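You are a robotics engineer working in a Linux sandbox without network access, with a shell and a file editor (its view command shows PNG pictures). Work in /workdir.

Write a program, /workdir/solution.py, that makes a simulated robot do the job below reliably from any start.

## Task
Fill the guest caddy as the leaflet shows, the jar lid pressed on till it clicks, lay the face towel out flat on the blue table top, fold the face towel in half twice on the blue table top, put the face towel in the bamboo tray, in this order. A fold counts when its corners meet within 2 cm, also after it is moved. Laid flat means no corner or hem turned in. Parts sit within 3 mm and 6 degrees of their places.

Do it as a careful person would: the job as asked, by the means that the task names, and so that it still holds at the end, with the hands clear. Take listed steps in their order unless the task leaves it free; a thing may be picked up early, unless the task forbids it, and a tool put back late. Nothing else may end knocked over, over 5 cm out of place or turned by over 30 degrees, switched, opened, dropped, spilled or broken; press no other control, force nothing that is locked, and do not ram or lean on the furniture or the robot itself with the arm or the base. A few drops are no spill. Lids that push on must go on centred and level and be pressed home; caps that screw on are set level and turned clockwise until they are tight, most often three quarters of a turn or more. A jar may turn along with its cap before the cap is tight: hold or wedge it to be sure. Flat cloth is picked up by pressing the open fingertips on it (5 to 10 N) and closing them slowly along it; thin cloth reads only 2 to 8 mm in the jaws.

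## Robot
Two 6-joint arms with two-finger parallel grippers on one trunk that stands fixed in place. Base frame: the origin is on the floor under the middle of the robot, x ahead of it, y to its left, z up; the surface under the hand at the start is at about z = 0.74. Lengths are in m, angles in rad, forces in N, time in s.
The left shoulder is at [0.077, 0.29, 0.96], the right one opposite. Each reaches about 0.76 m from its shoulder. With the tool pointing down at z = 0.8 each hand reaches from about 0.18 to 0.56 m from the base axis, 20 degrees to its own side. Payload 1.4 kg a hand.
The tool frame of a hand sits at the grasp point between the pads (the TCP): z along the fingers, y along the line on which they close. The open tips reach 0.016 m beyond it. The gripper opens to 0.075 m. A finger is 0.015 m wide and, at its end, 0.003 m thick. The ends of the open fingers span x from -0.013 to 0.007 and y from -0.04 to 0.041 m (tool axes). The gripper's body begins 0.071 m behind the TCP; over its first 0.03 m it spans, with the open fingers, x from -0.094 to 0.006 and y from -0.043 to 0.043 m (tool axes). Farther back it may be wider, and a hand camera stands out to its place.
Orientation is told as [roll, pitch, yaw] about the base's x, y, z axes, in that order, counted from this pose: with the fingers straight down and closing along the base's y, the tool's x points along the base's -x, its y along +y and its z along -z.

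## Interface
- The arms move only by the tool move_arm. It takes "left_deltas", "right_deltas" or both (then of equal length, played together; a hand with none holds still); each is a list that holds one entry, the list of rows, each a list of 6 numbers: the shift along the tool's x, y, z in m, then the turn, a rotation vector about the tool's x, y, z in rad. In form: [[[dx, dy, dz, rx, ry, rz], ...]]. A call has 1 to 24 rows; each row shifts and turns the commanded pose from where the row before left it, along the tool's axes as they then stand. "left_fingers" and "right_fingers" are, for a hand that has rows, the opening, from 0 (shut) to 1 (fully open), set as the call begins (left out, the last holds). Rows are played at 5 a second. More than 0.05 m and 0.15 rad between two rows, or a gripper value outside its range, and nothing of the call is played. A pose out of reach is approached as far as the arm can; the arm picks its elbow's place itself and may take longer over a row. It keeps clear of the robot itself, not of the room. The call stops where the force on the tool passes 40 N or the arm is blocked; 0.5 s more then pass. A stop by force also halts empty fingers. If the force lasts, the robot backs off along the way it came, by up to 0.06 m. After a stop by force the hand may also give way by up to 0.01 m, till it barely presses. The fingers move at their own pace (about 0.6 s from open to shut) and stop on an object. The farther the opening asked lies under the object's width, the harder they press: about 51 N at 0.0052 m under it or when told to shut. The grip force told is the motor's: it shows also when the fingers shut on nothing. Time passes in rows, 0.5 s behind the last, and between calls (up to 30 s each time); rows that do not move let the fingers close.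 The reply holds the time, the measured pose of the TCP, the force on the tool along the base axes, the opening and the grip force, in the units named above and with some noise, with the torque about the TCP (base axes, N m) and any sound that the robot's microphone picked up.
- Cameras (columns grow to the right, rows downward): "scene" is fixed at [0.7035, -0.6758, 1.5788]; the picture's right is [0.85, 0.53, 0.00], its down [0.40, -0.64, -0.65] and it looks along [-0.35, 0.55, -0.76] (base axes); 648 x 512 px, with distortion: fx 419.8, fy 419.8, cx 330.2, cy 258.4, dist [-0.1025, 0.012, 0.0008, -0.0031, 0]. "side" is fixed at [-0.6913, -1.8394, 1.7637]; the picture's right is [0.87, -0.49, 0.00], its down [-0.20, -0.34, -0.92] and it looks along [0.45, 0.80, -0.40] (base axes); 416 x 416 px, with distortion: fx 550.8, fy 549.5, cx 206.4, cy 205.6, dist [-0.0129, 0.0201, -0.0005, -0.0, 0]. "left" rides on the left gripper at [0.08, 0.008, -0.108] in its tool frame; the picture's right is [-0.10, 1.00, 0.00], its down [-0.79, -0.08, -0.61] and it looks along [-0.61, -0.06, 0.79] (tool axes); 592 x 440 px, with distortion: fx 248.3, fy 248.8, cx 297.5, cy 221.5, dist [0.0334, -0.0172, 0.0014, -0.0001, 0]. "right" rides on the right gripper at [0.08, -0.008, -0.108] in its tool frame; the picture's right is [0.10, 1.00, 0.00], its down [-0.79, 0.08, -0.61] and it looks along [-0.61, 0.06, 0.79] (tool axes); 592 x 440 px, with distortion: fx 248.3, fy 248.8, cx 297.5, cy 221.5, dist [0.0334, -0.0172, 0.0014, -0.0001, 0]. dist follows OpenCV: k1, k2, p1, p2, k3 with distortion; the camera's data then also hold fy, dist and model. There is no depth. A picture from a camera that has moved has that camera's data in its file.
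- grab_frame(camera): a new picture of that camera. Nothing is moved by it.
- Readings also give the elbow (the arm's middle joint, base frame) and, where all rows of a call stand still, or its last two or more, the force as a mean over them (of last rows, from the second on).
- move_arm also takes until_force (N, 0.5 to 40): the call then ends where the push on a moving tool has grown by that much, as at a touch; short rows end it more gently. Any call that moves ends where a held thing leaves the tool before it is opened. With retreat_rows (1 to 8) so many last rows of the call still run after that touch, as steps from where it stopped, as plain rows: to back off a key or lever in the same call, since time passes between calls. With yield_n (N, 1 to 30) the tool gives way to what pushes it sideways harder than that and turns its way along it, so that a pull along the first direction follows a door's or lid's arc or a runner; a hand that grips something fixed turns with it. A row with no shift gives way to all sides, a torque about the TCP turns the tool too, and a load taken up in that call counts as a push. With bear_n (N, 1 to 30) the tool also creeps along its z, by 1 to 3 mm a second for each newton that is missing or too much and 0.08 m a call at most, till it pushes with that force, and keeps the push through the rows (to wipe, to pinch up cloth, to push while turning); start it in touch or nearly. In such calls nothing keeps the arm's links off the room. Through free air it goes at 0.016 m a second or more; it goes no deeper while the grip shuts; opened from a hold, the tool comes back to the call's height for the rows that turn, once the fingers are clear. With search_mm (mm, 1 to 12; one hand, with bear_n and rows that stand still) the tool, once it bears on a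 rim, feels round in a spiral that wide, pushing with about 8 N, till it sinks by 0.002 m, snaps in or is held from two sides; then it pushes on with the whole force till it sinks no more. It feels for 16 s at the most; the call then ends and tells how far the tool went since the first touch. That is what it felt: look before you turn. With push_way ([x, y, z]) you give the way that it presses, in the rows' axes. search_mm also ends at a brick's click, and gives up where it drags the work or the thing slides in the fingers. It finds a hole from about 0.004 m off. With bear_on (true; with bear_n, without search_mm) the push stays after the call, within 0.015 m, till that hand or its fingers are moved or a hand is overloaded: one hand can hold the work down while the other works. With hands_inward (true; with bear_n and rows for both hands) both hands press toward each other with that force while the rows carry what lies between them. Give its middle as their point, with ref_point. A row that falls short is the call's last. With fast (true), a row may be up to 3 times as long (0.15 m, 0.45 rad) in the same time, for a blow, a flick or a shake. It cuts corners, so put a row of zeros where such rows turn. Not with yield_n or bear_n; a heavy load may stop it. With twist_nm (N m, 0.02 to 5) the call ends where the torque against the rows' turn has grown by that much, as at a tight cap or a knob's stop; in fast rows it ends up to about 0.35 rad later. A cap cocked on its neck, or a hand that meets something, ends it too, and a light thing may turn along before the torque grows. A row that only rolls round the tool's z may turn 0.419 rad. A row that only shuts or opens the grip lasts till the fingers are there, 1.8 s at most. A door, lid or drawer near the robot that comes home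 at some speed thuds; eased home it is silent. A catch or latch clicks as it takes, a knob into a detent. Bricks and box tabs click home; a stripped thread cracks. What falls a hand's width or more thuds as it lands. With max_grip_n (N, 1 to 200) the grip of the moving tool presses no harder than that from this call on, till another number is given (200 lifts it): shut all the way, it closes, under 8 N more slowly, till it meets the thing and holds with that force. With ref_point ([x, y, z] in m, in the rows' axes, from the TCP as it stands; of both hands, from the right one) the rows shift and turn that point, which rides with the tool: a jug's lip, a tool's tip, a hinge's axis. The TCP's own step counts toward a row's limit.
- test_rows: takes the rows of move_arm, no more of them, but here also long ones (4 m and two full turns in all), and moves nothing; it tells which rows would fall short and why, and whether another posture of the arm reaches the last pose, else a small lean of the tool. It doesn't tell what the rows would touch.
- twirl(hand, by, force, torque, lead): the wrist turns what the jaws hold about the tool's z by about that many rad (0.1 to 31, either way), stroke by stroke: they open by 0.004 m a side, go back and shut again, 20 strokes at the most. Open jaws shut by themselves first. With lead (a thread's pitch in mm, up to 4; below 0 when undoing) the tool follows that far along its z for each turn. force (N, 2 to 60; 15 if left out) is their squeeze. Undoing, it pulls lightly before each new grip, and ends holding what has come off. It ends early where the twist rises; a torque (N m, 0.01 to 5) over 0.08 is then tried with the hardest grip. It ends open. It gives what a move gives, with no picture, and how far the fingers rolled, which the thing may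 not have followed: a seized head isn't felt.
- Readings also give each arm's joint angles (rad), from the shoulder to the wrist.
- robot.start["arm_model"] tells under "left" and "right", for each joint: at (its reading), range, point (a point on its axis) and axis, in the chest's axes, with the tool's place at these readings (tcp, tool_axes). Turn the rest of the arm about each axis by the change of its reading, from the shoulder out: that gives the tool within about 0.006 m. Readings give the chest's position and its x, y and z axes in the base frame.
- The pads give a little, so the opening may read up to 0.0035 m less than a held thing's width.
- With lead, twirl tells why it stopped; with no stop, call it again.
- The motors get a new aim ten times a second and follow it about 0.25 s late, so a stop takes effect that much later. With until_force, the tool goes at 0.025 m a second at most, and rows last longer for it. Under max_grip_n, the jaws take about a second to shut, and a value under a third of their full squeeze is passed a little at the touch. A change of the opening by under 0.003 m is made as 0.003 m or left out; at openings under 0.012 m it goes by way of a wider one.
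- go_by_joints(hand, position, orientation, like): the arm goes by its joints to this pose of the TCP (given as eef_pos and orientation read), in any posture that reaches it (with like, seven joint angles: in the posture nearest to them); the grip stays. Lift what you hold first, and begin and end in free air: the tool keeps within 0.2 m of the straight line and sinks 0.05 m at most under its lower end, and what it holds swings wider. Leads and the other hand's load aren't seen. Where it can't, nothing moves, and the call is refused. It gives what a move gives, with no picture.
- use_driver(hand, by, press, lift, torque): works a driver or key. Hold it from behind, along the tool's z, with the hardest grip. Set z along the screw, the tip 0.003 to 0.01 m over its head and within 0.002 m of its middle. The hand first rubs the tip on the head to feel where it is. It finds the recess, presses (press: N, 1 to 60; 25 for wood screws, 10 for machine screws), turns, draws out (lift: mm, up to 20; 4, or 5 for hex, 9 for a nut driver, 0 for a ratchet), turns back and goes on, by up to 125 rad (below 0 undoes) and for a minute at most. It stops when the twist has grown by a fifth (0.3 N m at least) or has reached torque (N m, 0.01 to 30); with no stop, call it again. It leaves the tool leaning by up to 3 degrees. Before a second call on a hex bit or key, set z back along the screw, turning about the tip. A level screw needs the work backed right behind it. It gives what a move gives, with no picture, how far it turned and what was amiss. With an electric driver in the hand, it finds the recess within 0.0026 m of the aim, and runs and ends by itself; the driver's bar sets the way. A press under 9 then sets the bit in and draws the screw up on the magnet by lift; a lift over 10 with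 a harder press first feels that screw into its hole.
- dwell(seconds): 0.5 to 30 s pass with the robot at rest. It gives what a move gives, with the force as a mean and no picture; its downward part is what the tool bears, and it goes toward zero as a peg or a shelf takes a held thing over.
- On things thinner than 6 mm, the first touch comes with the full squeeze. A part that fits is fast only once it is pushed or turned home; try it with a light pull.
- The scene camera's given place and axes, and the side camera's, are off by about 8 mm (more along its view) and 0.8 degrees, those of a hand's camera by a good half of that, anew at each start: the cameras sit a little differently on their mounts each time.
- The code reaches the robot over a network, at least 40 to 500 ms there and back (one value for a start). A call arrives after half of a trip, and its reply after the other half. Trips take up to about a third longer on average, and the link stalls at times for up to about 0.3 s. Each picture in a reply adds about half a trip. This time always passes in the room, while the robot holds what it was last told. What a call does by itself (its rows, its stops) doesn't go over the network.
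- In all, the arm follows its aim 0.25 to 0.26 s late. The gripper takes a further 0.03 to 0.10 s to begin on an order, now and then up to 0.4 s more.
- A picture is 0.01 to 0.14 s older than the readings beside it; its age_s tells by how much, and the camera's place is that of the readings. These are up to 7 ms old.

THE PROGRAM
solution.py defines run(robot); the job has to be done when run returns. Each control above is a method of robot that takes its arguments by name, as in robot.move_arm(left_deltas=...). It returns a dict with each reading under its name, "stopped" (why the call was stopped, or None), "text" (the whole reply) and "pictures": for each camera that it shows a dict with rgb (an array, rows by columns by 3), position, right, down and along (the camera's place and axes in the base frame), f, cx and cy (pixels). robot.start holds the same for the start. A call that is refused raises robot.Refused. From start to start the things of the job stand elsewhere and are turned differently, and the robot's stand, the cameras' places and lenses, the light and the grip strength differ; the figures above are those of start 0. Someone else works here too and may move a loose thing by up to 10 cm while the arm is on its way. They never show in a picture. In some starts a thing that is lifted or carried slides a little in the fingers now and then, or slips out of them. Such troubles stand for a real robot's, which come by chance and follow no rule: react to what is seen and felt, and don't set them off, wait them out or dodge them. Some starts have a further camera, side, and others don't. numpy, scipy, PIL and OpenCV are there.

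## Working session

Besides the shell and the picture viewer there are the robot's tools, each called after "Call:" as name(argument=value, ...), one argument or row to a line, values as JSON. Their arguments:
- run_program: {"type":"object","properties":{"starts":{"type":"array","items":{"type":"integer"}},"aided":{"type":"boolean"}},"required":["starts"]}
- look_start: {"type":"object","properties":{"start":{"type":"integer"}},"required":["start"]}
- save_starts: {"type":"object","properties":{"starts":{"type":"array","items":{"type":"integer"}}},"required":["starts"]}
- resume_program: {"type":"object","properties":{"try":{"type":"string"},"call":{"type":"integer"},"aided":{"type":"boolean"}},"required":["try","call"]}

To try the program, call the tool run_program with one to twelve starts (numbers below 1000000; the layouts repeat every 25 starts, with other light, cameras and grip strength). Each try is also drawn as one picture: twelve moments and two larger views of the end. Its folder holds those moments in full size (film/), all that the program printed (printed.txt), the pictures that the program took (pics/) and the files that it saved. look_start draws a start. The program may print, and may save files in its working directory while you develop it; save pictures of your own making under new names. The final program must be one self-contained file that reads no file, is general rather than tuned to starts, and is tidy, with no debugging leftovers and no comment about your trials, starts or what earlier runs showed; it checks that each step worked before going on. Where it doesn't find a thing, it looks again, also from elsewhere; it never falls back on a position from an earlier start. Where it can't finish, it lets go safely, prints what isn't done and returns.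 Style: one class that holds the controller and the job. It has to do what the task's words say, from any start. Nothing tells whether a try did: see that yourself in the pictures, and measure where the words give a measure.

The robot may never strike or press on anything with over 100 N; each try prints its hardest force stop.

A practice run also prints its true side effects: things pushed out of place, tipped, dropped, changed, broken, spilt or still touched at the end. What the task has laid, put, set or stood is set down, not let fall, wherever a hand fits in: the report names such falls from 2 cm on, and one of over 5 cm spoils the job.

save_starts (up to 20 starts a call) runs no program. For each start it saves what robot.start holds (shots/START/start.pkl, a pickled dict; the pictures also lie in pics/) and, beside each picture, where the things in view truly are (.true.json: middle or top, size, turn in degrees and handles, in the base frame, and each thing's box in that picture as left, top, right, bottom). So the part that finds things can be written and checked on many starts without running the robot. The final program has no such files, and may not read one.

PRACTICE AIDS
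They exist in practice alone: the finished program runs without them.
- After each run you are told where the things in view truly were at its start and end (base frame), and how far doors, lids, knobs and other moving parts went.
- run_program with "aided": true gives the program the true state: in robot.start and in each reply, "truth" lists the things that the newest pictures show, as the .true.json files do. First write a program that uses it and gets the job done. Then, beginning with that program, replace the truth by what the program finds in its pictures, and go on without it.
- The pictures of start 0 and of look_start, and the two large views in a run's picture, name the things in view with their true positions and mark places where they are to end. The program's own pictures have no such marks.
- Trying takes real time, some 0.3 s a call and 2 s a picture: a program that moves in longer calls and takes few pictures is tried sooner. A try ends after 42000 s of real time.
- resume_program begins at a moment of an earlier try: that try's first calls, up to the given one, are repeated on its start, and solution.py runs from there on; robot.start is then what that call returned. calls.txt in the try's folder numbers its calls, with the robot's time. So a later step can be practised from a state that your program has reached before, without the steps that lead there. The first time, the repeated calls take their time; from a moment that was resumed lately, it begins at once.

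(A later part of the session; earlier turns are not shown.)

Call:
run_program(
  starts=[3,5,10,19,24,42,18,12,23,13,14,16],
  aided=true,
)

```text
start 3: the program ran to its end; ended at 470 s after 287 calls; force stops 0; side effects: none; picture: runs/051_start3/film.png
truly, at the start (base frame, m): tooth mug middle [0.283, 0.421, 0.782], turned 94.0 degrees; balm jar middle [0.324, 0.348, 0.767], turned 14.0 degrees; soap dish middle [0.31, 0.159, 0.753], turned -7.0 degrees; lotion bottle middle [0.242, 0.086, 0.784], turned -118.0 degrees; guest soap middle [0.23, 0.29, 0.751], turned 10.0 degrees; jar lid middle [0.292, 0.515, 0.747], turned 51.0 degrees; face towel middle [0.388, 0.011, 0.76], its own corners [[0.429, 0.119, 0.743], [0.445, -0.023, 0.743], [0.453, -0.076, 0.749], [0.249, 0.05, 0.748]], 35% lying open; blue table top top [0.53, 0.03, 0.74], turned -90.0 degrees; bamboo tray top [0.355, -0.32, 0.745], turned -90.0 degrees; bamboo tray middle [0.355, -0.32, 0.751], turned -90.0 degrees; guest caddy middle [0.43, 0.34, 0.751], turned -90.0 degrees; leaflet middle [0.617, 0.28, 0.873], turned -95.0 degrees
truly, at the end (base frame, m): tooth mug middle [0.283, 0.421, 0.782], turned 94.0 degrees; balm jar middle [0.326, 0.122, 0.762], turned 21.0 degrees; soap dish middle [0.429, 0.309, 0.761], turned -89.0 degrees; lotion bottle middle [0.277, 0.25, 0.784], turned -34.0 degrees; guest soap middle [0.429, 0.31, 0.775], turned 87.0 degrees; jar lid middle [0.292, 0.515, 0.747], turned 51.0 degrees; face towel middle [0.388, 0.011, 0.76], its own corners [[0.429, 0.119, 0.743], [0.445, -0.023, 0.743], [0.453, -0.076, 0.749], [0.249, 0.05, 0.748]], 35% lying open; blue table top top [0.53, 0.03, 0.74], turned -90.0 degrees; bamboo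 tray top [0.355, -0.32, 0.745], turned -90.0 degrees; bamboo tray middle [0.355, -0.32, 0.751], turned -90.0 degrees; guest caddy middle [0.43, 0.34, 0.751], turned -90.0 degrees; leaflet middle [0.617, 0.28, 0.873], turned -95.0 degrees
Caddy: the soap is not right in its seat
Caddy: stopped in row 4 (left hand): the held thing left the tool; the commanded pose is now the measured one
Giving up: the jar is not in its seat.  Not done: put the jar in its place; put the lid in its place; put the bottle in its place; put the mug in its place; fold the towel and put it in the tray

start 5: the program ran to its end; ended at 412 s after 256 calls; force stops 0; side effects: none; picture: runs/051_start5/film.png
truly, at the start (base frame, m): tooth mug middle [0.503, 0.474, 0.782], turned 108.0 degrees; balm jar middle [0.437, 0.261, 0.767], turned 117.0 degrees; soap dish middle [0.465, 0.056, 0.753], turned 84.0 degrees; lotion bottle middle [0.424, 0.136, 0.784], turned 97.0 degrees; guest soap middle [0.595, 0.512, 0.751], turned 34.0 degrees; jar lid middle [0.36, 0.222, 0.747], turned -13.0 degrees; face towel middle [0.608, -0.051, 0.761], its own corners [[0.676, 0.053, 0.743], [0.651, -0.096, 0.743], [0.648, -0.149, 0.746], [0.486, 0.02, 0.748]], 33% lying open; blue table top top [0.68, -0.02, 0.74], turned -90.0 degrees; bamboo tray top [0.505, -0.37, 0.745], turned -90.0 degrees; bamboo tray middle [0.505, -0.37, 0.751], turned -90.0 degrees
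truly, at the end (base frame, m): tooth mug middle [0.579, 0.384, 0.79], turned 95.0 degrees; balm jar middle [0.579, 0.324, 0.775], turned 117.0 degrees; soap dish middle [0.579, 0.259, 0.761], turned 90.0 degrees; lotion bottle middle [0.579, 0.197, 0.792], turned 109.0 degrees; guest soap middle [0.578, 0.26, 0.775], turned 90.0 degrees; jar lid middle [0.579, 0.324, 0.802], turned 5.0 degrees; face towel middle [0.608, -0.051, 0.761], its own corners [[0.676, 0.053, 0.743], [0.651, -0.096, 0.743], [0.648, -0.149, 0.746], [0.486, 0.02, 0.748]], 33% lying open; blue table top top [0.68, -0.02, 0.74], turned -90.0 degrees; bamboo tray top [0.505, -0.37, 0.745], turned -90.0 degrees; bamboo tray middle [0.505, -0.37, 0.751], turned -90.0 degrees; guest caddy middle [0.58, 0.29, 0.751], turned -90.0 degrees
Caddy: the caddy does not stay in sight
Caddy: the soap is not right in its seat
Caddy: the left hand cannot reach [0.577 0.323 0.84 ]
The job is done.

start 10: the program ran to its end; ended at 198 s after 124 calls; force stops 0; side effects: none; picture: runs/051_start10/film.png
truly, at the start (base frame, m): tooth mug middle [0.355, 0.37, 0.782], turned 178.0 degrees; balm jar middle [0.309, 0.036, 0.767], turned 106.0 degrees; soap dish middle [0.317, 0.124, 0.753], turned -166.0 degrees; lotion bottle middle [0.34, 0.215, 0.784], turned 20.0 degrees; guest soap middle [0.377, 0.513, 0.751], turned 104.0 degrees; jar lid middle [0.276, 0.298, 0.747], turned -11.0 degrees; face towel middle [0.447, -0.08, 0.761], its own corners [[0.53, -0.004, 0.743], [0.474, -0.133, 0.743], [0.46, -0.187, 0.748], [0.354, 0.028, 0.748]], 34% lying open; blue table top top [0.58, -0.02, 0.74], turned -90.0 degrees; bamboo tray top [0.405, -0.37, 0.745], turned -90.0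 degrees; guest caddy middle [0.48, 0.29, 0.751], turned -90.0 degrees; leaflet middle [0.679, 0.33, 0.873], turned -94.0 degrees; bamboo tray middle [0.405, -0.37, 0.751], turned -90.0 degrees
truly, at the end (base frame, m): tooth mug middle [0.479, 0.384, 0.79], turned -139.0 degrees; balm jar middle [0.479, 0.324, 0.775], turned 97.0 degrees; soap dish middle [0.479, 0.259, 0.761], turned -90.0 degrees; lotion bottle middle [0.479, 0.197, 0.792], turned 22.0 degrees; guest soap middle [0.478, 0.259, 0.775], turned 90.0 degrees; jar lid middle [0.479, 0.324, 0.802], turned -54.0 degrees; face towel middle [0.447, -0.08, 0.761], its own corners [[0.53, -0.004, 0.743], [0.474, -0.133, 0.743], [0.46, -0.187, 0.748], [0.354, 0.028, 0.748]], 34% lying open; blue table top top [0.58, -0.02, 0.74], turned -90.0 degrees; bamboo tray top [0.405, -0.37, 0.745], turned -90.0 degrees; bamboo tray middle [0.405, -0.37, 0.751], turned -90.0 degrees; guest caddy middle [0.48, 0.29, 0.751], turned -90.0 degrees; leaflet middle [0.679, 0.33, 0.873], turned -94.0 degrees
The job is done.

start 19: the program ran to its end; ended at 269 s after 165 calls; force stops 0; side effects: none; picture: runs/051_start19/film.png
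truly, at the start (base frame, m): tooth mug middle [0.393, 0.108, 0.782], turned -100.0 degrees; balm jar middle [0.497, -0.1, 0.767], turned -79.0 degrees; soap dish middle [0.46, 0.018, 0.753], turned -122.0 degrees; lotion bottle middle [0.432, -0.077, 0.784], turned 73.0 degrees; guest soap middle [0.36, 0.19, 0.751], turned 4.0 degrees; jar lid middle [0.371, 0.323, 0.747], turned 70.0 degrees; face towel middle [0.562, -0.273, 0.76], its own corners [[0.584, -0.156, 0.743], [0.615, -0.299, 0.743], [0.628, -0.35, 0.747], [0.421, -0.234, 0.747]], 34% lying open; blue table top top [0.68, -0.17, 0.74], turned -90.0 degrees; bamboo tray top [0.505, -0.52, 0.745], turned -90.0 degrees; bamboo tray middle [0.505, -0.52, 0.751], turned -90.0 degrees; guest caddy middle [0.58, 0.14, 0.751], turned -90.0 degrees
truly, at the end (base frame, m): tooth mug middle [0.579, 0.235, 0.79], turned -110.0 degrees; balm jar middle [0.579, 0.175, 0.775], turned -61.0 degrees; soap dish middle [0.58, 0.109, 0.761], turned -90.0 degrees; lotion bottle middle [0.578, 0.046, 0.792], turned 82.0 degrees; guest soap middle [0.577, 0.108, 0.775], turned 91.0 degrees; jar lid middle [0.579, 0.175, 0.802], turned 64.0 degrees; face towel middle [0.562, -0.273, 0.76], its own corners [[0.584, -0.156, 0.743], [0.615, -0.299, 0.743], [0.628, -0.35, 0.747], [0.421, -0.234, 0.747]], 34% lying open; blue table top top [0.68, -0.17, 0.74], turned -90.0 degrees; bamboo tray top [0.505, -0.52, 0.745], turned -90.0 degrees; bamboo tray middle [0.505, -0.52, 0.751], turned -90.0 degrees
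The job is done.

start 24: the program ran to its end; ended at 279 s after 156 calls; force stops 0; side effects: none; picture: runs/051_start24/film.png
truly, at the start (base frame, m): tooth mug middle [0.432, 0.334, 0.782], turned -23.0 degrees; balm jar middle [0.434, -0.021, 0.767], turned 84.0 degrees; soap dish middle [0.46, 0.108, 0.753], turned -26.0 degrees; lotion bottle middle [0.368, -0.064, 0.784], turned -61.0 degrees; guest soap middle [0.43, 0.415, 0.751], turned 65.0 degrees; jar lid middle [0.456, 0.208, 0.747], turned -148.0 degrees; face towel middle [0.57, -0.198, 0.762], its own corners [[0.581, -0.084, 0.743], [0.625, -0.225, 0.743], [0.641, -0.28, 0.748], [0.435, -0.161, 0.748]], 34% lying open; blue table top top [0.68, -0.12, 0.74], turned -90.0 degrees; bamboo tray top [0.505, -0.47, 0.745], turned -90.0 degrees
truly, at the end (base frame, m): tooth mug middle [0.579, 0.284, 0.79], turned -58.0 degrees; balm jar middle [0.58, 0.223, 0.775], turned 83.0 degrees; soap dish middle [0.579, 0.159, 0.761], turned -90.0 degrees; lotion bottle middle [0.579, 0.096, 0.792], turned -44.0 degrees; guest soap middle [0.577, 0.159, 0.775], turned 90.0 degrees; jar lid middle [0.58, 0.223, 0.802], turned -153.0 degrees; face towel middle [0.57, -0.198, 0.762], its own corners [[0.581, -0.084, 0.743], [0.625, -0.225, 0.743], [0.641, -0.28, 0.748], [0.435, -0.161, 0.748]], 34% lying open; blue table top top [0.68, -0.12, 0.74], turned -90.0 degrees; bamboo tray top [0.505, -0.47, 0.745], turned -90.0 degrees; bamboo tray middle [0.505, -0.47, 0.751], turned -90.0 degrees; guest caddy middle [0.58, 0.19, 0.751], turned -90.0 degrees
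Caddy: the soap is not right in its seat
The job is done.

start 42: the program ran to its end; ended at 265 s after 189 calls; force stops 0; side effects: none; picture: runs/051_start42/film.png
truly, at the start (base frame, m): tooth mug middle [0.318, 0.429, 0.782], turned 77.0 degrees; balm jar middle [0.219, 0.012, 0.767], turned 111.0 degrees; soap dish middle [0.4, 0.019, 0.753], turned 29.0 degrees; lotion bottle middle [0.276, 0.305, 0.784], turned 39.0 degrees; guest soap middle [0.273, 0.158, 0.751], turned -150.0 degrees; jar lid middle [0.206, 0.251, 0.747], turned 155.0 degrees; face towel middle [0.491, -0.131, 0.761], its own corners [[0.516, -0.013, 0.743], [0.539, -0.163, 0.743], [0.546, -0.219, 0.748], [0.359, -0.08, 0.748]], 33% lying open; blue table top top [0.53, -0.07, 0.74], turned -90.0 degrees; bamboo tray top [0.355, -0.42, 0.745], turned -90.0 degrees; guest caddy middle [0.43, 0.24, 0.751], turned -90.0 degrees; bamboo tray middle [0.355, -0.42, 0.751], turned -90.0 degrees; leaflet middle [0.617, 0.292, 0.873], turned -96.0 degrees
truly, at the end (base frame, m): tooth mug middle [0.43, 0.333, 0.79], turned 22.0 degrees; balm jar middle [0.429, 0.273, 0.775], turned -180.0 degrees; soap dish middle [0.43, 0.208, 0.761], turned 90.0 degrees; lotion bottle middle [0.429, 0.145, 0.792], turned 28.0 degrees; guest soap middle [0.429, 0.208, 0.775], turned -90.0 degrees; jar lid middle [0.429, 0.273, 0.802], turned -143.0 degrees; face towel middle [0.491, -0.131, 0.761], its own corners [[0.516, -0.013, 0.743], [0.539, -0.163, 0.743], [0.546, -0.219, 0.748], [0.359, -0.08, 0.748]], 33% lying open; blue table top top [0.53, -0.07, 0.74], turned -90.0 degrees; bamboo tray top [0.355, -0.42, 0.745], turned -90.0 degrees; bamboo tray middle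 [0.355, -0.42, 0.751], turned -90.0 degrees; guest caddy middle [0.43, 0.24, 0.751], turned -90.0 degrees; leaflet middle [0.617, 0.292, 0.873], turned -96.0 degrees
Caddy: the lid is not between the fingers
Caddy: the lid is not between the fingers
Caddy: the lid is not between the fingers
Caddy: the lid is not between the fingers
Caddy: the lid is not between the fingers
Caddy: the lid is not between the fingers
Caddy: the lid is not between the fingers
Caddy: the lid is not between the fingers
Caddy: the lid is not between the fingers
The job is done.

start 18: the program ran to its end; ended at 296 s after 177 calls; force stops 0; side effects: none; picture: runs/051_start18/film.png
truly, at the start (base frame, m): tooth mug middle [0.337, 0.38, 0.782], turned -12.0 degrees; balm jar middle [0.302, 0.181, 0.767], turned 73.0 degrees; soap dish middle [0.267, -0.04, 0.753], turned -130.0 degrees; lotion bottle middle [0.365, -0.004, 0.784], turned -22.0 degrees; guest soap middle [0.193, 0.207, 0.751], turned 4.0 degrees; jar lid middle [0.263, 0.327, 0.747], turned -3.0 degrees; face towel middle [0.497, -0.147, 0.761], its own corners [[0.545, -0.034, 0.743], [0.545, -0.183, 0.743], [0.549, -0.239, 0.745], [0.368, -0.09, 0.748]], 33% lying open; blue table top top [0.53, -0.12, 0.74], turned -90.0 degrees; bamboo tray top [0.355, -0.47, 0.745], turned -90.0 degrees; guest caddy middle [0.43, 0.19, 0.751], turned -90.0 degrees; bamboo tray middle [0.355, -0.47, 0.751], turned -90.0 degrees; leaflet middle [0.689, 0.23, 0.873], turned -82.0 degrees
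truly, at the end (base frame, m): tooth mug middle [0.337, 0.38, 0.782], turned -12.0 degrees; balm jar middle [0.429, 0.224, 0.775], turned 66.0 degrees; soap dish middle [0.429, 0.16, 0.761], turned -90.0 degrees; lotion bottle middle [0.365, -0.004, 0.784], turned -22.0 degrees; guest soap middle [0.427, 0.159, 0.775], turned 89.0 degrees; jar lid middle [0.263, 0.327, 0.747], turned -3.0 degrees; face towel middle [0.497, -0.147, 0.761], its own corners [[0.545, -0.034, 0.743], [0.545, -0.183, 0.743], [0.549, -0.239, 0.745], [0.368, -0.09, 0.748]], 33% lying open; bamboo tray top [0.355, -0.47, 0.745], turned -90.0 degrees; bamboo tray middle [0.355, -0.47, 0.751], turned -90.0 degrees; guest caddy middle [0.43, 0.19, 0.751], turned -90.0 degrees
Caddy: the soap is not right in its seat
Caddy: the lid is not between the fingers
Caddy: the lid is not between the fingers
Caddy: the lid is not between the fingers
Caddy: the lid is not between the fingers
Caddy: the lid is not between the fingers
Caddy: the lid is not between the fingers
Caddy: the lid is not between the fingers
Caddy: the lid is not between the fingers
Caddy: the lid is not between the fingers
Caddy: the lid is not between the fingers
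Caddy: the lid is not between the fingers
Caddy: the lid is not between the fingers
Giving up: the lid is not in its seat.  Not done: put the lid in its place; put the bottle in its place; put the mug in its place; fold the towel and put it in the tray

start 12: the program ran to its end; ended at 245 s after 171 calls; force stops 0; side effects: none; picture: runs/051_start12/film.png
truly, at the start (base frame, m): tooth mug middle [0.352, 0.337, 0.782], turned 45.0 degrees; balm jar middle [0.351, 0.466, 0.767], turned 78.0 degrees; soap dish middle [0.39, 0.111, 0.753], turned -121.0 degrees; lotion bottle middle [0.352, 0.252, 0.784], turned -18.0 degrees; guest soap middle [0.258, 0.302, 0.751], turned -134.0 degrees; jar lid middle [0.4, 0.546, 0.747], turned -27.0 degrees; face towel middle [0.514, -0.058, 0.759], its own corners [[0.514, 0.051, 0.743], [0.569, -0.082, 0.743], [0.575, -0.148, 0.743], [0.378, -0.017, 0.748]], 36% lying open; blue table top top [0.58, 0.03, 0.74], turned -90.0 degrees; bamboo tray top [0.405, -0.32, 0.745], turned -90.0 degrees; bamboo tray middle [0.405, -0.32, 0.751], turned -90.0 degrees; guest caddy middle [0.48, 0.34, 0.751], turned -90.0 degrees
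truly, at the end (base frame, m): tooth mug middle [0.48, 0.433, 0.79], turned 90.0 degrees; balm jar middle [0.479, 0.374, 0.775], turned 37.0 degrees; soap dish middle [0.479, 0.309, 0.761], turned -90.0 degrees; lotion bottle middle [0.479, 0.246, 0.792], turned -15.0 degrees; guest soap middle [0.48, 0.307, 0.775], turned -90.0 degrees; jar lid middle [0.479, 0.374, 0.802], turned -30.0 degrees; face towel middle [0.514, -0.058, 0.759], its own corners [[0.514, 0.051, 0.743], [0.569, -0.082, 0.743], [0.575, -0.148, 0.743], [0.378, -0.017, 0.748]], 36% lying open; blue table top top [0.58, 0.03, 0.74], turned -90.0 degrees; bamboo tray top [0.405, -0.32, 0.745], turned -90.0 degrees; bamboo tray middle [0.405, -0.32, 0.751], turned -90.0 degrees; guest caddy middle [0.48, 0.34, 0.751], turned -90.0 degrees
The job is done.

start 23: the program ran to its end; ended at 1063 s after 652 calls; force stops 0; side effects: gs lid is still touched; picture: runs/051_start23/film.png
truly, at the start (base frame, m): tooth mug middle [0.376, 0.398, 0.782], turned -104.0 degrees; balm jar middle [0.207, 0.099, 0.767], turned 23.0 degrees; soap dish middle [0.405, -0.006, 0.753], turned -135.0 degrees; lotion bottle middle [0.281, 0.302, 0.784], turned -114.0 degrees; guest soap middle [0.31, 0.192, 0.751], turned 73.0 degrees; jar lid middle [0.282, 0.04, 0.747], turned -13.0 degrees; face towel middle [0.404, -0.139, 0.761], its own corners [[0.449, -0.019, 0.743], [0.454, -0.175, 0.743], [0.46, -0.23, 0.745], [0.272, -0.093, 0.749]], 34% lying open; blue table top top [0.53, -0.12, 0.74], turned -90.0 degrees; bamboo tray top [0.355, -0.47, 0.745], turned -90.0 degrees; guest caddy middle [0.43, 0.19, 0.751], turned -90.0 degrees; bamboo tray middle [0.355, -0.47, 0.751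], turned -90.0 degrees; leaflet middle [0.657, 0.205, 0.873], turned -75.0 degrees
truly, at the end (base frame, m): tooth mug middle [0.376, 0.398, 0.782], turned -104.0 degrees; balm jar middle [0.275, 0.242, 0.783], turned 98.0 degrees; soap dish middle [0.34, 0.18, 0.761], turned -62.0 degrees; lotion bottle middle [0.215, 0.281, 0.784], turned -99.0 degrees; guest soap middle [0.338, 0.18, 0.775], turned 119.0 degrees; jar lid middle [0.251, 0.098, 0.841], turned 168.0 degrees; face towel middle [0.404, -0.139, 0.761], its own corners [[0.449, -0.019, 0.743], [0.454, -0.175, 0.743], [0.46, -0.23, 0.745], [0.272, -0.093, 0.749]], 34% lying open; blue table top top [0.53, -0.12, 0.74], turned -90.0 degrees; bamboo tray top [0.355, -0.47, 0.745], turned -90.0 degrees; guest caddy middle [0.326, 0.208, 0.751], turned -62.0 degrees; bamboo tray middle [0.355, -0.47, 0.751], turned -90.0 degrees; leaflet middle [0.657, 0.205, 0.873], turned -75.0 degrees
Caddy: the soap is not right in its seat
Caddy: the lid does not go into its seat
Caddy: the lid is not between the fingers
Caddy: the lid does not go into its seat
Caddy: the lid does not go into its seat
Caddy: the lid does not go into its seat
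Caddy: the caddy does not stay in sight
Caddy: left hand out of reach, approached as far as the arm can
Caddy: left hand out of reach, approached as far as the arm can
Caddy: left hand out of reach, approached as far as the arm can
Caddy: left hand out of reach, approached as far as the arm can
Caddy: left hand out of reach, approached as far as the arm can
Caddy: left hand out of reach, approached as far as the arm can
Giving up: the lid is not in its seat.  Not done: put the lid in its place; put the bottle in its place; put the mug in its place; fold the towel and put it in the tray

start 13: the program ran to its end; ended at 519 s after 213 calls; force stops 0; side effects: none; picture: runs/051_start13/film.png
truly, at the start (base frame, m): tooth mug middle [0.324, 0.387, 0.782], turned 64.0 degrees; balm jar middle [0.423, 0.213, 0.767], turned 89.0 degrees; soap dish middle [0.433, 0.011, 0.753], turned 79.0 degrees; lotion bottle middle [0.351, 0.266, 0.784], turned -51.0 degrees; guest soap middle [0.356, 0.103, 0.751], turned -124.0 degrees; jar lid middle [0.433, 0.373, 0.747], turned -72.0 degrees; face towel middle [0.496, -0.106, 0.761], its own corners [[0.577, -0.013, 0.743], [0.526, -0.155, 0.743], [0.507, -0.21, 0.746], [0.392, -0.011, 0.754]], 33% lying open; blue table top top [0.63, -0.07, 0.74], turned -90.0 degrees; bamboo tray top [0.455, -0.42, 0.745], turned -90.0 degrees; guest caddy middle [0.53, 0.24, 0.751], turned -90.0 degrees; bamboo tray middle [0.455, -0.42, 0.751], turned -90.0 degrees; leaflet middle [0.721, 0.12, 0.873], turned -90.0 degrees
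truly, at the end (base frame, m): tooth mug middle [0.324, 0.387, 0.782], turned 64.0 degrees; balm jar middle [0.54, 0.274, 0.779], turned 92.0 degrees; soap dish middle [0.529, 0.21, 0.761], turned 90.0 degrees; lotion bottle middle [0.321, 0.033, 0.784], turned -68.0 degrees; guest soap middle [0.529, 0.21, 0.775], turned -91.0 degrees; jar lid middle [0.376, 0.271, 0.747], turned -89.0 degrees; face towel middle [0.496, -0.106, 0.761], its own corners [[0.577, -0.013, 0.743], [0.526, -0.155, 0.743], [0.507, -0.21, 0.746], [0.392, -0.008, 0.75]], 34% lying open; blue table top top [0.63, -0.07, 0.74], turned -90.0 degrees; bamboo tray top [0.455, -0.42, 0.745], turned -90.0 degrees; bamboo tray middle [0.455, -0.42, 0.751], turned -90.0 degrees; guest caddy middle [0.53, 0.24, 0.751], turned -90.0 degrees
Caddy: the jar is not where it was in the fingers
Caddy: no room to take the jar
Caddy: the lid is not between the fingers
Caddy: the lid is not between the fingers
Caddy: the lid is not between the fingers
Giving up: the jar is not in its seat.  Not done: put the jar in its place; put the lid in its place; put the bottle in its place; put the mug in its place; fold the towel and put it in the tray

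start 14: the program ran to its end; ended at 210 s after 140 calls; force stops 0; side effects: none; picture: runs/051_start14/film.png
truly, at the start (base frame, m): tooth mug middle [0.526, 0.366, 0.782], turned -93.0 degrees; balm jar middle [0.424, 0.162, 0.767], turned -160.0 degrees; soap dish middle [0.408, 0.074, 0.753], turned -96.0 degrees; lotion bottle middle [0.392, -0.122, 0.784], turned -141.0 degrees; guest soap middle [0.427, 0.244, 0.751], turned -62.0 degrees; jar lid middle [0.303, 0.202, 0.747], turned -13.0 degrees; face towel middle [0.551, -0.247, 0.762], its own corners [[0.617, -0.15, 0.743], [0.588, -0.293, 0.743], [0.582, -0.344, 0.747], [0.439, -0.16, 0.749]], 33% lying open; blue table top top [0.63, -0.17, 0.74], turned -90.0 degrees; bamboo tray top [0.455, -0.52, 0.745], turned -90.0 degrees; bamboo tray middle [0.455, -0.52, 0.751], turned -90.0 degrees; guest caddy middle [0.53, 0.14, 0.751], turned -90.0 degrees
truly, at the end (base frame, m): tooth mug middle [0.529, 0.234, 0.79], turned -132.0 degrees; balm jar middle [0.53, 0.174, 0.775], turned -165.0 degrees; soap dish middle [0.53, 0.109, 0.761], turned -90.0 degrees; lotion bottle middle [0.53, 0.047, 0.792], turned -128.0 degrees; guest soap middle [0.528, 0.108, 0.775], turned -91.0 degrees; jar lid middle [0.53, 0.174, 0.802], turned 19.0 degrees; face towel middle [0.551, -0.247, 0.762], its own corners [[0.617, -0.15, 0.743], [0.588, -0.293, 0.743], [0.582, -0.344, 0.747], [0.439, -0.16, 0.749]], 33% lying open; blue table top top [0.63, -0.17, 0.74], turned -90.0 degrees; bamboo tray top [0.455, -0.52, 0.745], turned -90.0 degrees; bamboo tray middle [0.455, -0.52, 0.751], turned -90.0 degrees; guest caddy middle [0.53, 0.14, 0.751], turned -90.0 degrees
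The job is done.

start 16: the program ran to its end; ended at 276 s after 146 calls; force stops 0; side effects: none; picture: runs/051_start16/film.png
truly, at the start (base frame, m): tooth mug middle [0.485, 0.54, 0.782], turned 150.0 degrees; balm jar middle [0.235, 0.172, 0.767], turned 152.0 degrees; soap dish middle [0.32, 0.223, 0.753], turned -179.0 degrees; lotion bottle middle [0.28, 0.429, 0.784], turned -88.0 degrees; guest soap middle [0.268, 0.34, 0.751], turned 14.0 degrees; jar lid middle [0.31, 0.135, 0.747], turned -90.0 degrees; face towel middle [0.409, -0.005, 0.762], its own corners [[0.46, 0.103, 0.743], [0.458, -0.041, 0.743], [0.453, -0.101, 0.743], [0.282, 0.054, 0.75]], 35% lying open; blue table top top [0.53, 0.03, 0.74], turned -90.0 degrees; bamboo tray top [0.355, -0.32, 0.745], turned -90.0 degrees; guest caddy middle [0.43, 0.34, 0.751], turned -90.0 degrees; leaflet middle [0.671, 0.217, 0.873], turned -90.0 degrees; bamboo tray middle [0.355, -0.32, 0.751], turned -90.0 degrees
truly, at the end (base frame, m): tooth mug middle [0.429, 0.434, 0.79], turned -94.0 degrees; balm jar middle [0.429, 0.374, 0.775], turned 155.0 degrees; soap dish middle [0.429, 0.31, 0.761], turned -90.0 degrees; lotion bottle middle [0.431, 0.246, 0.792], turned -115.0 degrees; guest soap middle [0.428, 0.31, 0.775], turned 89.0 degrees; jar lid middle [0.429, 0.374, 0.802], turned -68.0 degrees; face towel middle [0.409, -0.005, 0.762], its own corners [[0.46, 0.103, 0.743], [0.458, -0.041, 0.743], [0.453, -0.101, 0.743], [0.282, 0.054, 0.75]], 35% lying open; blue table top top [0.53, 0.03, 0.74], turned -90.0 degrees; bamboo tray top [0.355, -0.32, 0.745], turned -90.0 degrees; bamboo tray middle [0.355, -0.32, 0.751], turned -90.0 degrees; guest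 caddy middle [0.43, 0.34, 0.751], turned -90.0 degrees
Caddy: the caddy does not stay in sight
The job is done.
```

```bash
cd /workdir/dev; ./lg.sh 051 'lid' 200 18 42 | head -60
```

```text
== 18
[12 17] see_part lid 0.76 z0.740
[12 17] find ['caddy [-2.0,1.8,0.0] 0.3deg','tray none','dish [0.2,-8.2,0.0] -1.6deg','soap [-3.5,-0.7,0.0] -0.9deg','jar [-2.2,-1.3,0.0]','lid [-2.4,-0.4,0.0]','bottle [0.9,2.8,0.0]','mug [-1.3,1.3,0
[44 83] SCENE [('mug',[337.0,380.0,782.0],0),('jar',[280.0,74.0,767.0],0),('dish',[429.0,159.0,761.0],0),('bottle',[365.0,-4.0,784.0],0),('soap',[193.0,207.0,751.0],0),('lid',[263.0,327.0,747.0],0),('
[61 108] SCENE [('mug',[337.0,380.0,782.0],0),('jar',[280.0,74.0,767.0],0),('dish',[429.0,159.0,761.0],0),('bottle',[365.0,-4.0,784.0],0),('soap',[430.0,158.0,775.0],0),('lid',[263.0,327.0,747.0],0),(
[99 172] plan_hold lid 0 {'yaw': -1.469,'pitch': 0.0,'put_yaw': -0.199,'put_pitch': 0.0,'value': 0.012}
[101 177] fit_part lid [-2.4,-0.4,0.0] share 0.37 n 33 ['caddy']
[101 177] see_part lid 0.85 z0.740
[101 177] fit_part lid [-1.5,0.6,0.0] share 0.36 n 32 ['caddy']
[104 181] fit_part lid [-1.5,0.6,0.0] share 0.34 n 29 []
[104 181] TROUBLE in pick the lid is not between the fingers
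[105 181] SCENE [('mug',[337.0,380.0,782.0],0),('jar',[429.0,224.0,775.0],0),('dish',[429.0,160.0,761.0],0),('bottle',[365.0,-4.0,784.0],0),('soap',[427.0,159.0,775.0],0),('lid',[263.0,327.0,747.0],0)
[106 184] plan_hold lid 0 {'yaw': -1.664,'pitch': 0.0,'put_yaw': -0.199,'put_pitch': 0.0,'value': 0.012}
[108 188] fit_part lid [-1.5,0.6,0.0] share 0.37 n 33 []
[108 188] see_part lid 0.83 z0.740
[108 188] fit_part lid [-1.8,0.0,0.0] share 0.35 n 31 []
[113 194] fit_part lid [-1.8,0.0,0.0] share 0.31 n 27 []
[113 194] TROUBLE in pick the lid is not between the fingers
[114 194] SCENE [('mug',[337.0,380.0,782.0],0),('jar',[429.0,224.0,775.0],0),('dish',[429.0,160.0,761.0],0),('bottle',[365.0,-4.0,784.0],0),('soap',[427.0,159.0,775.0],0),('lid',[263.0,327.0,747.0],0)
[115 198] plan_hold lid 0 {'yaw': -1.467,'pitch': 0.0,'put_yaw': -0.199,'put_pitch': 0.0,'value': 0.012}
[117 202] fit_part lid [-1.8,0.0,0.0] share 0.33 n 29 []
[117 202] see_part lid 0.83 z0.740
[117 202] fit_part lid [-2.0,0.9,0.0] share 0.33 n 29 []
[119 204] fit_part lid [-2.0,0.9,0.0] share 0.36 n 31 []
[119 204] TROUBLE in pick the lid is not between the fingers
[120 204] SCENE [('mug',[337.0,380.0,782.0],0),('jar',[429.0,224.0,775.0],0),('dish',[429.0,160.0,761.0],0),('bottle',[365.0,-4.0,784.0],0),('soap',[427.0,159.0,775.0],0),('lid',[263.0,327.0,747.0],0)
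[121 207] plan_hold lid 0 {'yaw': -1.663,'pitch': 0.0,'put_yaw': -0.199,'put_pitch': 0.0,'value': 0.012}
[123 210] fit_part lid [-2.0,0.9,0.0] share 0.40 n 36 []
[123 210] see_part lid 0.83 z0.740
[123 210] fit_part lid [-1.7,0.0,0.0] share 0.38 n 34 []
[126 214] fit_part lid [-1.7,0.0,0.0] share 0.35 n 31 []
[126 214] TROUBLE in pick the lid is not between the fingers
[127 214] SCENE [('mug',[337.0,380.0,782.0],0),('jar',[429.0,224.0,775.0],0),('dish',[429.0,160.0,761.0],0),('bottle',[365.0,-4.0,784.0],0),('soap',[427.0,159.0,775.0],0),('lid',[263.0,327.0,747.0],0)
[128 217] plan_hold lid 0 {'yaw': -1.467,'pitch': 0.0,'put_yaw': -0.199,'put_pitch': 0.0,'value': 0.012}
[130 221] fit_part lid [-1.7,0.0,0.0] share 0.33 n 29 ['caddy']
[130 221] see_part lid 0.84 z0.740
[130 221] fit_part lid [-1.5,0.4,0.0] share 0.33 n 29 ['caddy']
[132 223] fit_part lid [-1.5,0.4,0.0] share 0.33 n 28 []
[132 223] TROUBLE in pick the lid is not between the fingers
[133 223] SCENE [('mug',[337.0,380.0,782.0],0),('jar',[429.0,224.0,775.0],0),('dish',[429.0,160.0,761.0],0),('bottle',[365.0,-4.0,784.0],0),('soap',[427.0,159.0,775.0],0),('lid',[263.0,327.0,747.0],0)
[134 226] plan_hold lid 0 {'yaw': -1.465,'pitch': 0.0,'put_yaw': -0.199,'put_pitch': 0.0,'value': 0.012}
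[136 230] fit_part lid [-1.5,0.4,0.0] share 0.39 n 35 ['caddy']
[136 230] see_part lid 0.83 z0.740
[136 230] fit_part lid [-1.8,0.4,0.0] share 0.39 n 35 ['caddy']
[138 232] fit_part lid [-1.8,0.4,0.0] share 0.30 n 26 []
[138 232] TROUBLE in pick the lid is not between the fingers
[139 232] SCENE [('mug',[337.0,380.0,782.0],0),('jar',[429.0,224.0,775.0],0),('dish',[429.0,160.0,761.0],0),('bottle',[365.0,-4.0,784.0],0),('soap',[427.0,159.0,775.0],0),('lid',[263.0,327.0,747.0],0)
[140 236] plan_hold lid 0 {'yaw': -1.465,'pitch': 0.0,'put_yaw': -0.199,'put_pitch': 0.0,'value': 0.012}
[142 240] fit_part lid [-1.8,0.4,0.0] share 0.35 n 31 ['caddy']
[142 240] see_part lid 0.84 z0.740
[142 240] fit_part lid [-1.5,0.6,0.0] share 0.35 n 31 ['caddy']
[144 242] fit_part lid [-1.5,0.6,0.0] share 0.33 n 28 []
[144 242] TROUBLE in pick the lid is not between the fingers
[145 242] SCENE [('mug',[337.0,380.0,782.0],0),('jar',[429.0,224.0,775.0],0),('dish',[429.0,160.0,761.0],0),('bottle',[365.0,-4.0,784.0],0),('soap',[427.0,159.0,775.0],0),('lid',[263.0,327.0,747.0],0)
[146 245] plan_hold lid 0 {'yaw': -1.664,'pitch': 0.0,'put_yaw': -0.199,'put_pitch': 0.0,'value': 0.012}
[148 249] fit_part lid [-1.5,0.6,0.0] share 0.42 n 37 []
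[148 249] see_part lid 0.83 z0.740
[148 249] fit_part lid [-2.6,-3.3,0.0] share 0.40 n 36 []
[151 253] fit_part lid [-2.6,-3.3,0.0] share 0.35 n 31 []
[151 253] TROUBLE in pick the lid is not between the fingers
```

```bash
cd /workdir/dev; ./lg.sh 051 'DONE soap|TROUBLE|leans soap|goes_home soap' 170 3 5 10 19 24 12 14 16 | head -70; cat t_ov.py t_raw.py t_near.py
```

```text
== 10
[43 67] goes_home soap True
[46 70] leans soap False [-45.1,1.1,-4.2,0.4,-0.8,-1.7]
[46 70] check_seated DONE soap T [-2.0,0.5,0.0] yaw 0 tilt 0 est [-1.1,-0.7,0.0] caddy [0.3,2.1,0.0] -0.2deg
== 12
[89 127] goes_home soap True
[92 130] leans soap False [-61.1,-4.9,-3.4,0.1,-0.1,-2.0]
[92 130] check_seated DONE soap T [0.0,-1.5,0.0] yaw 0 tilt 0 est [-0.0,-1.3,0.0] caddy [-0.8,1.0,0.0] -0.2deg
== 14
[52 78] goes_home soap True
[55 81] leans soap False [2.6,50.5,2.7,-7.0,-0.8,7.5]
[55 81] check_seated DONE soap T [-2.0,-0.5,0.0] yaw -1 tilt 0 est [-0.8,-0.7,0.0] caddy [-0.4,-0.6,0.0] -0.4deg
== 16
[42 71] goes_home soap True
[45 74] leans soap False [-53.8,40.5,-3.3,0.2,-0.9,-1.6]
[45 74] check_seated DONE soap T [-2.0,1.5,0.0] yaw -1 tilt 0 est [-1.1,1.0,0.0] caddy [-1.3,1.5,0.0] 0.1deg
[117 232] TROUBLE in insert the caddy does not stay in sight
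== 19
[84 125] goes_home soap True
[87 128] leans soap False [-18.8,-5.3,-0.5,1.0,-0.3,-2.3]
[87 128] check_seated DONE soap T [-2.0,-0.5,0.0] yaw 1 tilt 0 est [-1.2,-0.7,0.0] caddy [0.4,-1.1,0.0] -0.4deg
== 24
[53 99] goes_home soap True
[56 102] leans soap False [-8.5,7.6,1.4,0.8,-0.1,-2.0]
[56 102] TROUBLE in check_seated the soap is not right in its seat
[71 121] goes_home soap True
[74 124] leans soap False [7.1,-0.4,-1.2,1.2,0.1,-2.0]
[74 124] check_seated DONE soap T [-3.0,0.5,0.0] yaw 0 tilt 0 est [-2.3,0.3,0.0] caddy [0.5,-0.4,0.0] -0.6deg
== 3
[70 106] goes_home soap True
[73 110] leans soap True [-171.3,-5.5,-1.5,0.1,-2.2,2.3]
[73 110] TROUBLE in check_seated the soap is not right in its seat
[95 138] goes_home soap True
[98 141] leans soap False [-13.0,-37.1,-1.2,0.6,-0.1,-1.4]
[98 141] check_seated DONE soap T [-1.0,1.5,0.0] yaw -3 tilt 0 est [1.1,1.0,0.0] caddy [-0.4,3.2,0.0] 0.3deg
[106 164] TROUBLE in travel stopped in row 4 (left hand): the held thing left the tool; the commanded pose is now the measured one
== 5
[68 115] TROUBLE in insert the caddy does not stay in sight
[92 162] goes_home soap True
[95 165] leans soap False [-5.4,24.1,2.6,-0.0,-0.2,-0.7]
[95 165] TROUBLE in check_seated the soap is not right in its seat
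[110 181] goes_home soap True
[113 184] leans soap False [6.1,14.1,-0.2,0.8,0.0,-1.8]
[113 184] check_seated DONE soap T [-2.0,1.5,0.0] yaw 0 tilt 0 est [-0.9,0.6,0.0] caddy [0.2,-0.9,0.0] -0.6deg
[177 287] TROUBLE in move the left hand cannot reach [0.577 0.323 0.84 ]
from lib import *
cols=int(sys.argv[1]); ims=[]; Ds={}
for a in sys.argv[2:]:
    r,*ks=a.split(':'); r=r.replace('_','_start'); D=Ds.setdefault(r,run_log(r))
    for k in ks:
        J,h,rr=restore(r,int(k),D); v=J.look(h)

        o=overlay(J,v,2,(0,330))[:,192:992] if not os.environ.get('RAW') else big(v,2)[:660,192:992]
        o=np.ascontiguousarray(o); cv2.putText(o,a.split(':')[0]+':'+k,(5,25),0,.9,(0,0,255),2); ims.append(cv2.resize(o,None,fx=float(os.environ.get('S',.75)),fy=float(os.environ.get('S',.75)),interpolation=cv2.INTER_AREA))
while len(ims)%cols: ims.append(ims[0]*0)
cv2.imwrite('/workdir/view/a.png',np.vstack([np.hstack(ims[i:i+cols]) for i in range(0,len(ims),cols)]))
from lib import *
cols=int(sys.argv[1]); ims=[]; S=float(os.environ.get('S',1.3))
for a in sys.argv[2:]:
    r,*ks=a.split(':'); D=run_log(r.replace('_','_start'))
    for k in ks:
        p=[list(c[2]['pictures'].values())[0] for c in D['calls'][:int(k)] if c[2].get('pictures')][-1]
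        ims.append(cv2.putText(cv2.resize(bgr(p)[:340,100:500],None,fx=S,fy=S),r+':'+k,(5,20),0,.7,(0,0,255),2))
while len(ims)%cols: ims.append(ims[0]*0)
cv2.imwrite('/workdir/view/a.png',np.vstack([np.hstack(ims[i:i+cols]) for i in range(0,len(ims),cols)]))
from lib import *
ims=[]
for a in sys.argv[1:]:
    r,k,n=a.split(':'); r=r.replace('_','_start')
    J,h,rr=restore(r,int(k)); v=J.look(h); th=J.things[n]
    hid=J.covered(v,n); m=colour_mask(v,SHAPES[n].colours); own=own_colours(v,n,th.p,th.axes,hid)
    canvas=np.zeros_like(hid); draw_bodies(canvas,v,SHAPES[n].bodies,th.p,th.axes); c=canvas>0
    print(a,'table',J.table[h],'red %.2f blue %.2f light %.2f'%tuple(np.median(x[c]) for x in (v.red,v.blue,v.light)),np.round(overlap(v,n,m,hid,th.p,th.axes),2),np.round(overlap(v,n,own,hid,th.p,th.axes),2),J.see_part([v],n,th.p))
    J.things[n]=th; f=fit_closely(v,n,th.p,th.axes,np.diag([0.004,0.004,.1,0.004,0.004,0.0007])**2,hid); print('   fit',f.share,f.count,np.round(f.twist*1000,1))
    ims.append(np.hstack([bgr(v),np.dstack([m*255,m*255,np.maximum(m,hid*.5)*255]).astype(np.uint8)])[:330])
cv2.imwrite('/workdir/view/a.png',np.vstack(ims))
```

```bash
cd /workdir/dev; python t_near.py 051_18:101:lid 051_18:104:lid; ./lg.sh 051 'fit_part lid|see_held lid' 100 42 23 13 10 12 | awk '{print}' | head -50
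```

```text
051_18:101:lid table [137.74 156.01 177.38] red 0.33 blue 0.32 light -1.01 [0.84 1.  ] [0.8 1. ] True
   fit 0.33707865168539325 30 [-0.   0.1 -3.4  1.6  0.7 -0.2]
051_18:104:lid table [137.74 156.01 177.38] red 0.34 blue 0.38 light -1.29 [0.77 0.99] [0.85 0.99] True
   fit 0.35714285714285715 30 [-0.1 -0.1 -9.5 -0.8 -0.4 -0.3]
== 10
[66 113] fit_part lid [1.4,3.2,0.0] share 0.49 n 44 ['caddy']
[66 113] fit_part lid [1.6,3.2,0.0] share 0.49 n 44 ['caddy']
[68 115] fit_part lid [0.7,3.7,0.0] share 0.44 n 39 []
[83 142] fit_part lid [2.4,1.6,0.5] share 0.48 n 43 ['caddy']
== 12
[112 160] fit_part lid [-1.5,1.3,0.0] share 0.51 n 45 []
[112 160] fit_part lid [-0.5,2.3,0.0] share 0.51 n 45 []
[114 162] fit_part lid [1.0,0.7,0.0] share 0.53 n 47 []
[128 181] fit_part lid [0.5,0.5,0.5] share 0.48 n 43 ['caddy']
== 13
[97 202] fit_part lid [-0.7,1.8,0.0] share 0.46 n 41 ['caddy']
[97 202] fit_part lid [-0.7,0.7,0.0] share 0.45 n 40 ['caddy']
[99 205] fit_part lid [-0.5,-0.6,0.0] share 0.46 n 41 []
[124 282] fit_part lid [5.5,-3.6,0.0] share 0.42 n 37 ['caddy']
[124 282] fit_part lid [0.9,-0.3,0.0] share 0.42 n 37 ['caddy']
[126 284] fit_part lid [0.9,-0.3,0.0] share 0.38 n 34 []
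[130 303] fit_part lid [0.9,-0.3,0.0] share 0.42 n 37 ['caddy']
[130 303] fit_part lid [0.7,-0.8,0.0] share 0.40 n 36 ['caddy']
[132 306] fit_part lid [0.7,-0.8,0.0] share 0.36 n 32 []
[136 327] fit_part lid [0.7,-0.8,0.0] share 0.42 n 37 ['caddy']
[136 327] fit_part lid [0.8,-1.1,0.0] share 0.42 n 37 ['caddy']
[138 329] fit_part lid [0.6,-1.6,0.0] share 0.43 n 38 []
[150 363] fit_part lid [6.5,0.5,0.0] share 0.47 n 42 []
[150 363] fit_part lid [-0.4,-0.3,0.0] share 0.47 n 42 []
[152 366] fit_part lid [-0.4,-0.9,0.0] share 0.42 n 37 []
[164 400] fit_part lid [8.5,-2.6,0.0] share 0.45 n 40 ['caddy']
[164 400] fit_part lid [0.9,0.2,0.0] share 0.45 n 40 ['caddy']
[166 402] fit_part lid [0.9,0.2,0.0] share 0.48 n 43 ['caddy']
[166 402] fit_part lid [0.6,-0.6,0.0] share 0.48 n 43 ['caddy']
[168 405] fit_part lid [-0.2,-1.4,0.0] share 0.44 n 39 []
[180 438] fit_part lid [6.5,-0.7,0.0] share 0.44 n 39 []
[180 438] fit_part lid [-0.2,-1.0,0.0] share 0.44 n 39 []
[182 441] fit_part lid [-0.2,-1.0,0.0] share 0.39 n 35 []
[186 461] fit_part lid [-0.2,-1.0,0.0] share 0.44 n 39 []
[186 461] fit_part lid [-0.2,-0.2,0.0] share 0.44 n 39 []
[189 464] fit_part lid [-0.1,0.3,0.0] share 0.43 n 38 []
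[201 498] fit_part lid [4.5,-3.5,0.0] share 0.45 n 40 ['caddy']
[201 498] fit_part lid [-0.1,-0.8,0.0] share 0.45 n 40 ['caddy']
[203 501] fit_part lid [-0.1,-0.1,0.0] share 0.43 n 38 []
== 23
[97 163] fit_part lid [-2.5,-7.5,0.0] share 0.60 n 53 []
[97 163] fit_part lid [0.5,-4.8,0.0] share 0.60 n 53 []
[99 166] fit_part lid [0.6,-4.3,0.0] share 0.54 n 48 []
[205 339] fit_part lid [7.0,-10.2,4.0] share 0.29 n 26 []
[205 339] fit_part lid [9.1,-8.9,4.0] share 0.29 n 26 []
[208 343] fit_part lid [9.1,-8.9,4.0] share 0.35 n 31 []
[212 350] fit_part lid [9.1,-8.9,4.0] share 0.31 n 28 []
[212 350] fit_part lid [8.6,-10.6,4.0] share 0.30 n 27 []
[214 353] fit_part lid [13.9,-11.4,4.0] share 0.42 n 37 []
```

View /workdir/view/a.png

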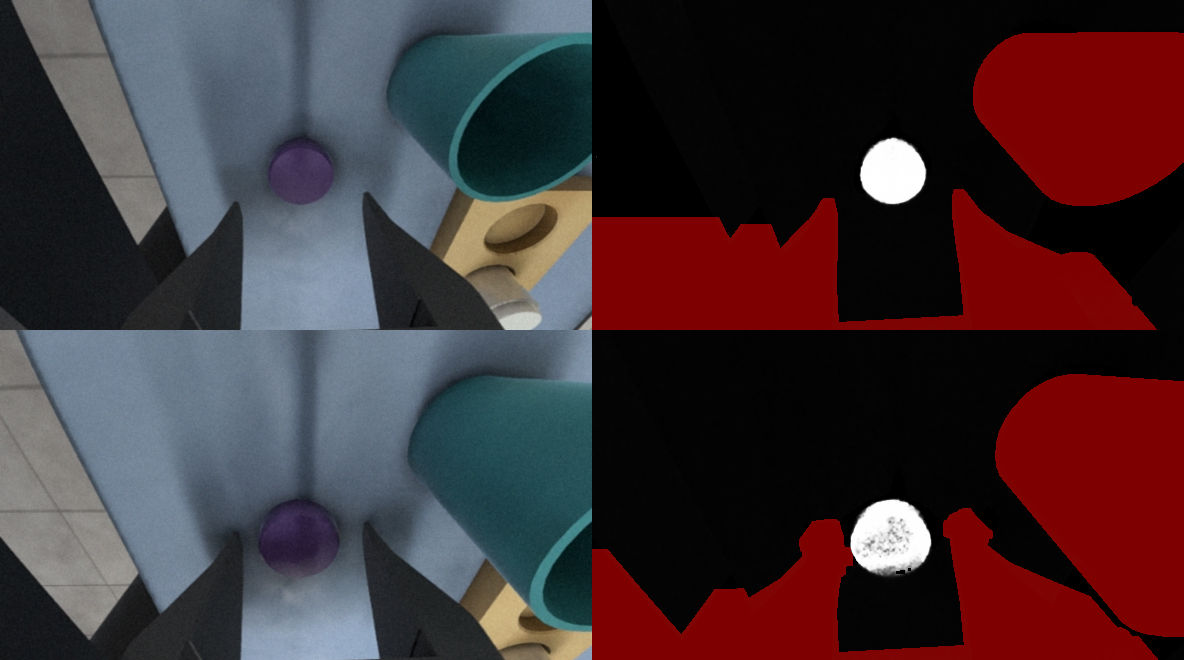

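```bash
cd /workdir/dev; ./lg.sh 050 'fit_part lid' 100 18 48 22| head -14; grep -n '"lid": shape' -A1 src_050/20_shapes.py; cat > t_res.py <<'E'
from lib import *
ims=[]
for a in sys.argv[1:]:
    r,k,n=a.split(':'); r=r.replace('_','_start')
    J,h,rr=restore(r,int(k)); v=J.look(h); th=J.things[n]
    looks,hid=J.appearance(v,n,th.p[2])
    f=fit_closely(v,looks,th.p,th.axes,np.diag([0.004,0.004,.1,0.004,0.004,0.0007])**2,hid)
    pts,nr=outline(v,looks,f.p,f.axes); px=project(v,pts); m=colour_mask(v,SHAPES[n].colours)
    off,w,sh=find_edges(v,px,nr,2,m,hid); print(a,f.share,f.count); print(' off',off[::3].round(1)); print(' w',w[::3].round(1))
    s=7; o=big(v,s); dots(o,px,s); dots(o,px+off[:,None]*nr,s,(0,255,0)); c=(px.mean(0)*s).astype(int); ims.append(o[max(c[1]-380,0):,max(c[0]-380,0):][:760,:760])
cv2.imwrite('/workdir/view/a.png',np.hstack(ims))
E
python t_res.py 051_18:101:lid 051_18:104:lid
```

```text
== 18
[93 151] fit_part lid [-1.2,0.0,0.0] share 0.34 n 30 ['caddy']
[97 156] fit_part lid [-1.2,0.0,0.0] share 0.40 n 34 []
[101 163] fit_part lid [-1.5,-0.2,0.0] share 0.38 n 33 ['caddy']
[103 165] fit_part lid [-1.3,-0.4,0.0] share 0.45 n 39 []
[121 192] fit_part lid [0.4,0.3,0.5] share 0.52 n 45 ['caddy']
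== 22
[79 110] fit_part lid [1.0,0.6,0.0] share 0.76 n 66 ['caddy']
[81 112] fit_part lid [0.8,-0.1,0.0] share 0.79 n 69 []
[98 134] fit_part lid [1.3,0.7,0.5] share 0.59 n 43 ['caddy']
== 48
[201 247] fit_part lid [1.1,-4.9,0.0] share 0.66 n 57 []
[203 249] fit_part lid [1.5,-3.0,0.0] share 0.72 n 63 []
[220 270] fit_part lid [0.3,-0.6,0.5] share 0.62 n 50 ['caddy']
49:    "lid": shape(["purple"], [[circle(0.023, 0.0), circle(0.023, 0.015)]], (0.023, 0.023, 0.015)),
50-    "bottle": shape(["green", "white"], [[circle(0.0158, 0.0), circle(0.0158, 0.066)],
051_18:101:lid 0.33707865168539325 30
 off [-2.  -2.  -2.  -2.  -2.  -2.  -2.  -2.  -2.  -2.  -1.3 -0.1 -0.7 -0.2  0.1 -0.4 -1.3 -2.   0.4  0.  -0.1  1.2  0.  -0.7 -1.  -0.8 -0.3 -1.5 -0.8 -2. ]
 w [0.3 0.3 0.1 0.3 0.3 0.4 0.4 0.6 0.6 0.3 0.3 0.2 0.3 0.5 0.6 1.  1.  0.3 0.6 0.8 0.7 0.5 0.8 0.3 0.2 0.2 0.3 0.4 0.2 0.2]
051_18:104:lid 0.35714285714285715 30
 off [-2.  -2.  -2.  -2.  -2.  -1.6 -2.  -2.  -2.  -2.  -2.  -1.9 -2.  -1.6 -1.1 -0.2 -0.5 -1.  -0.4 -0.1 -0.1  0.5  0.8  0.  -0.1 -1.5 -0.1 -1.8 -0.3 -1.5]
 w [0.6 0.2 0.  0.  0.  0.  0.  0.  0.  0.1 0.1 0.2 0.  0.7 0.2 0.4 0.6 0.2 0.5 1.  1.  1.  0.2 1.  0.6 0.  0.6 0.5 1.  0.9]
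```

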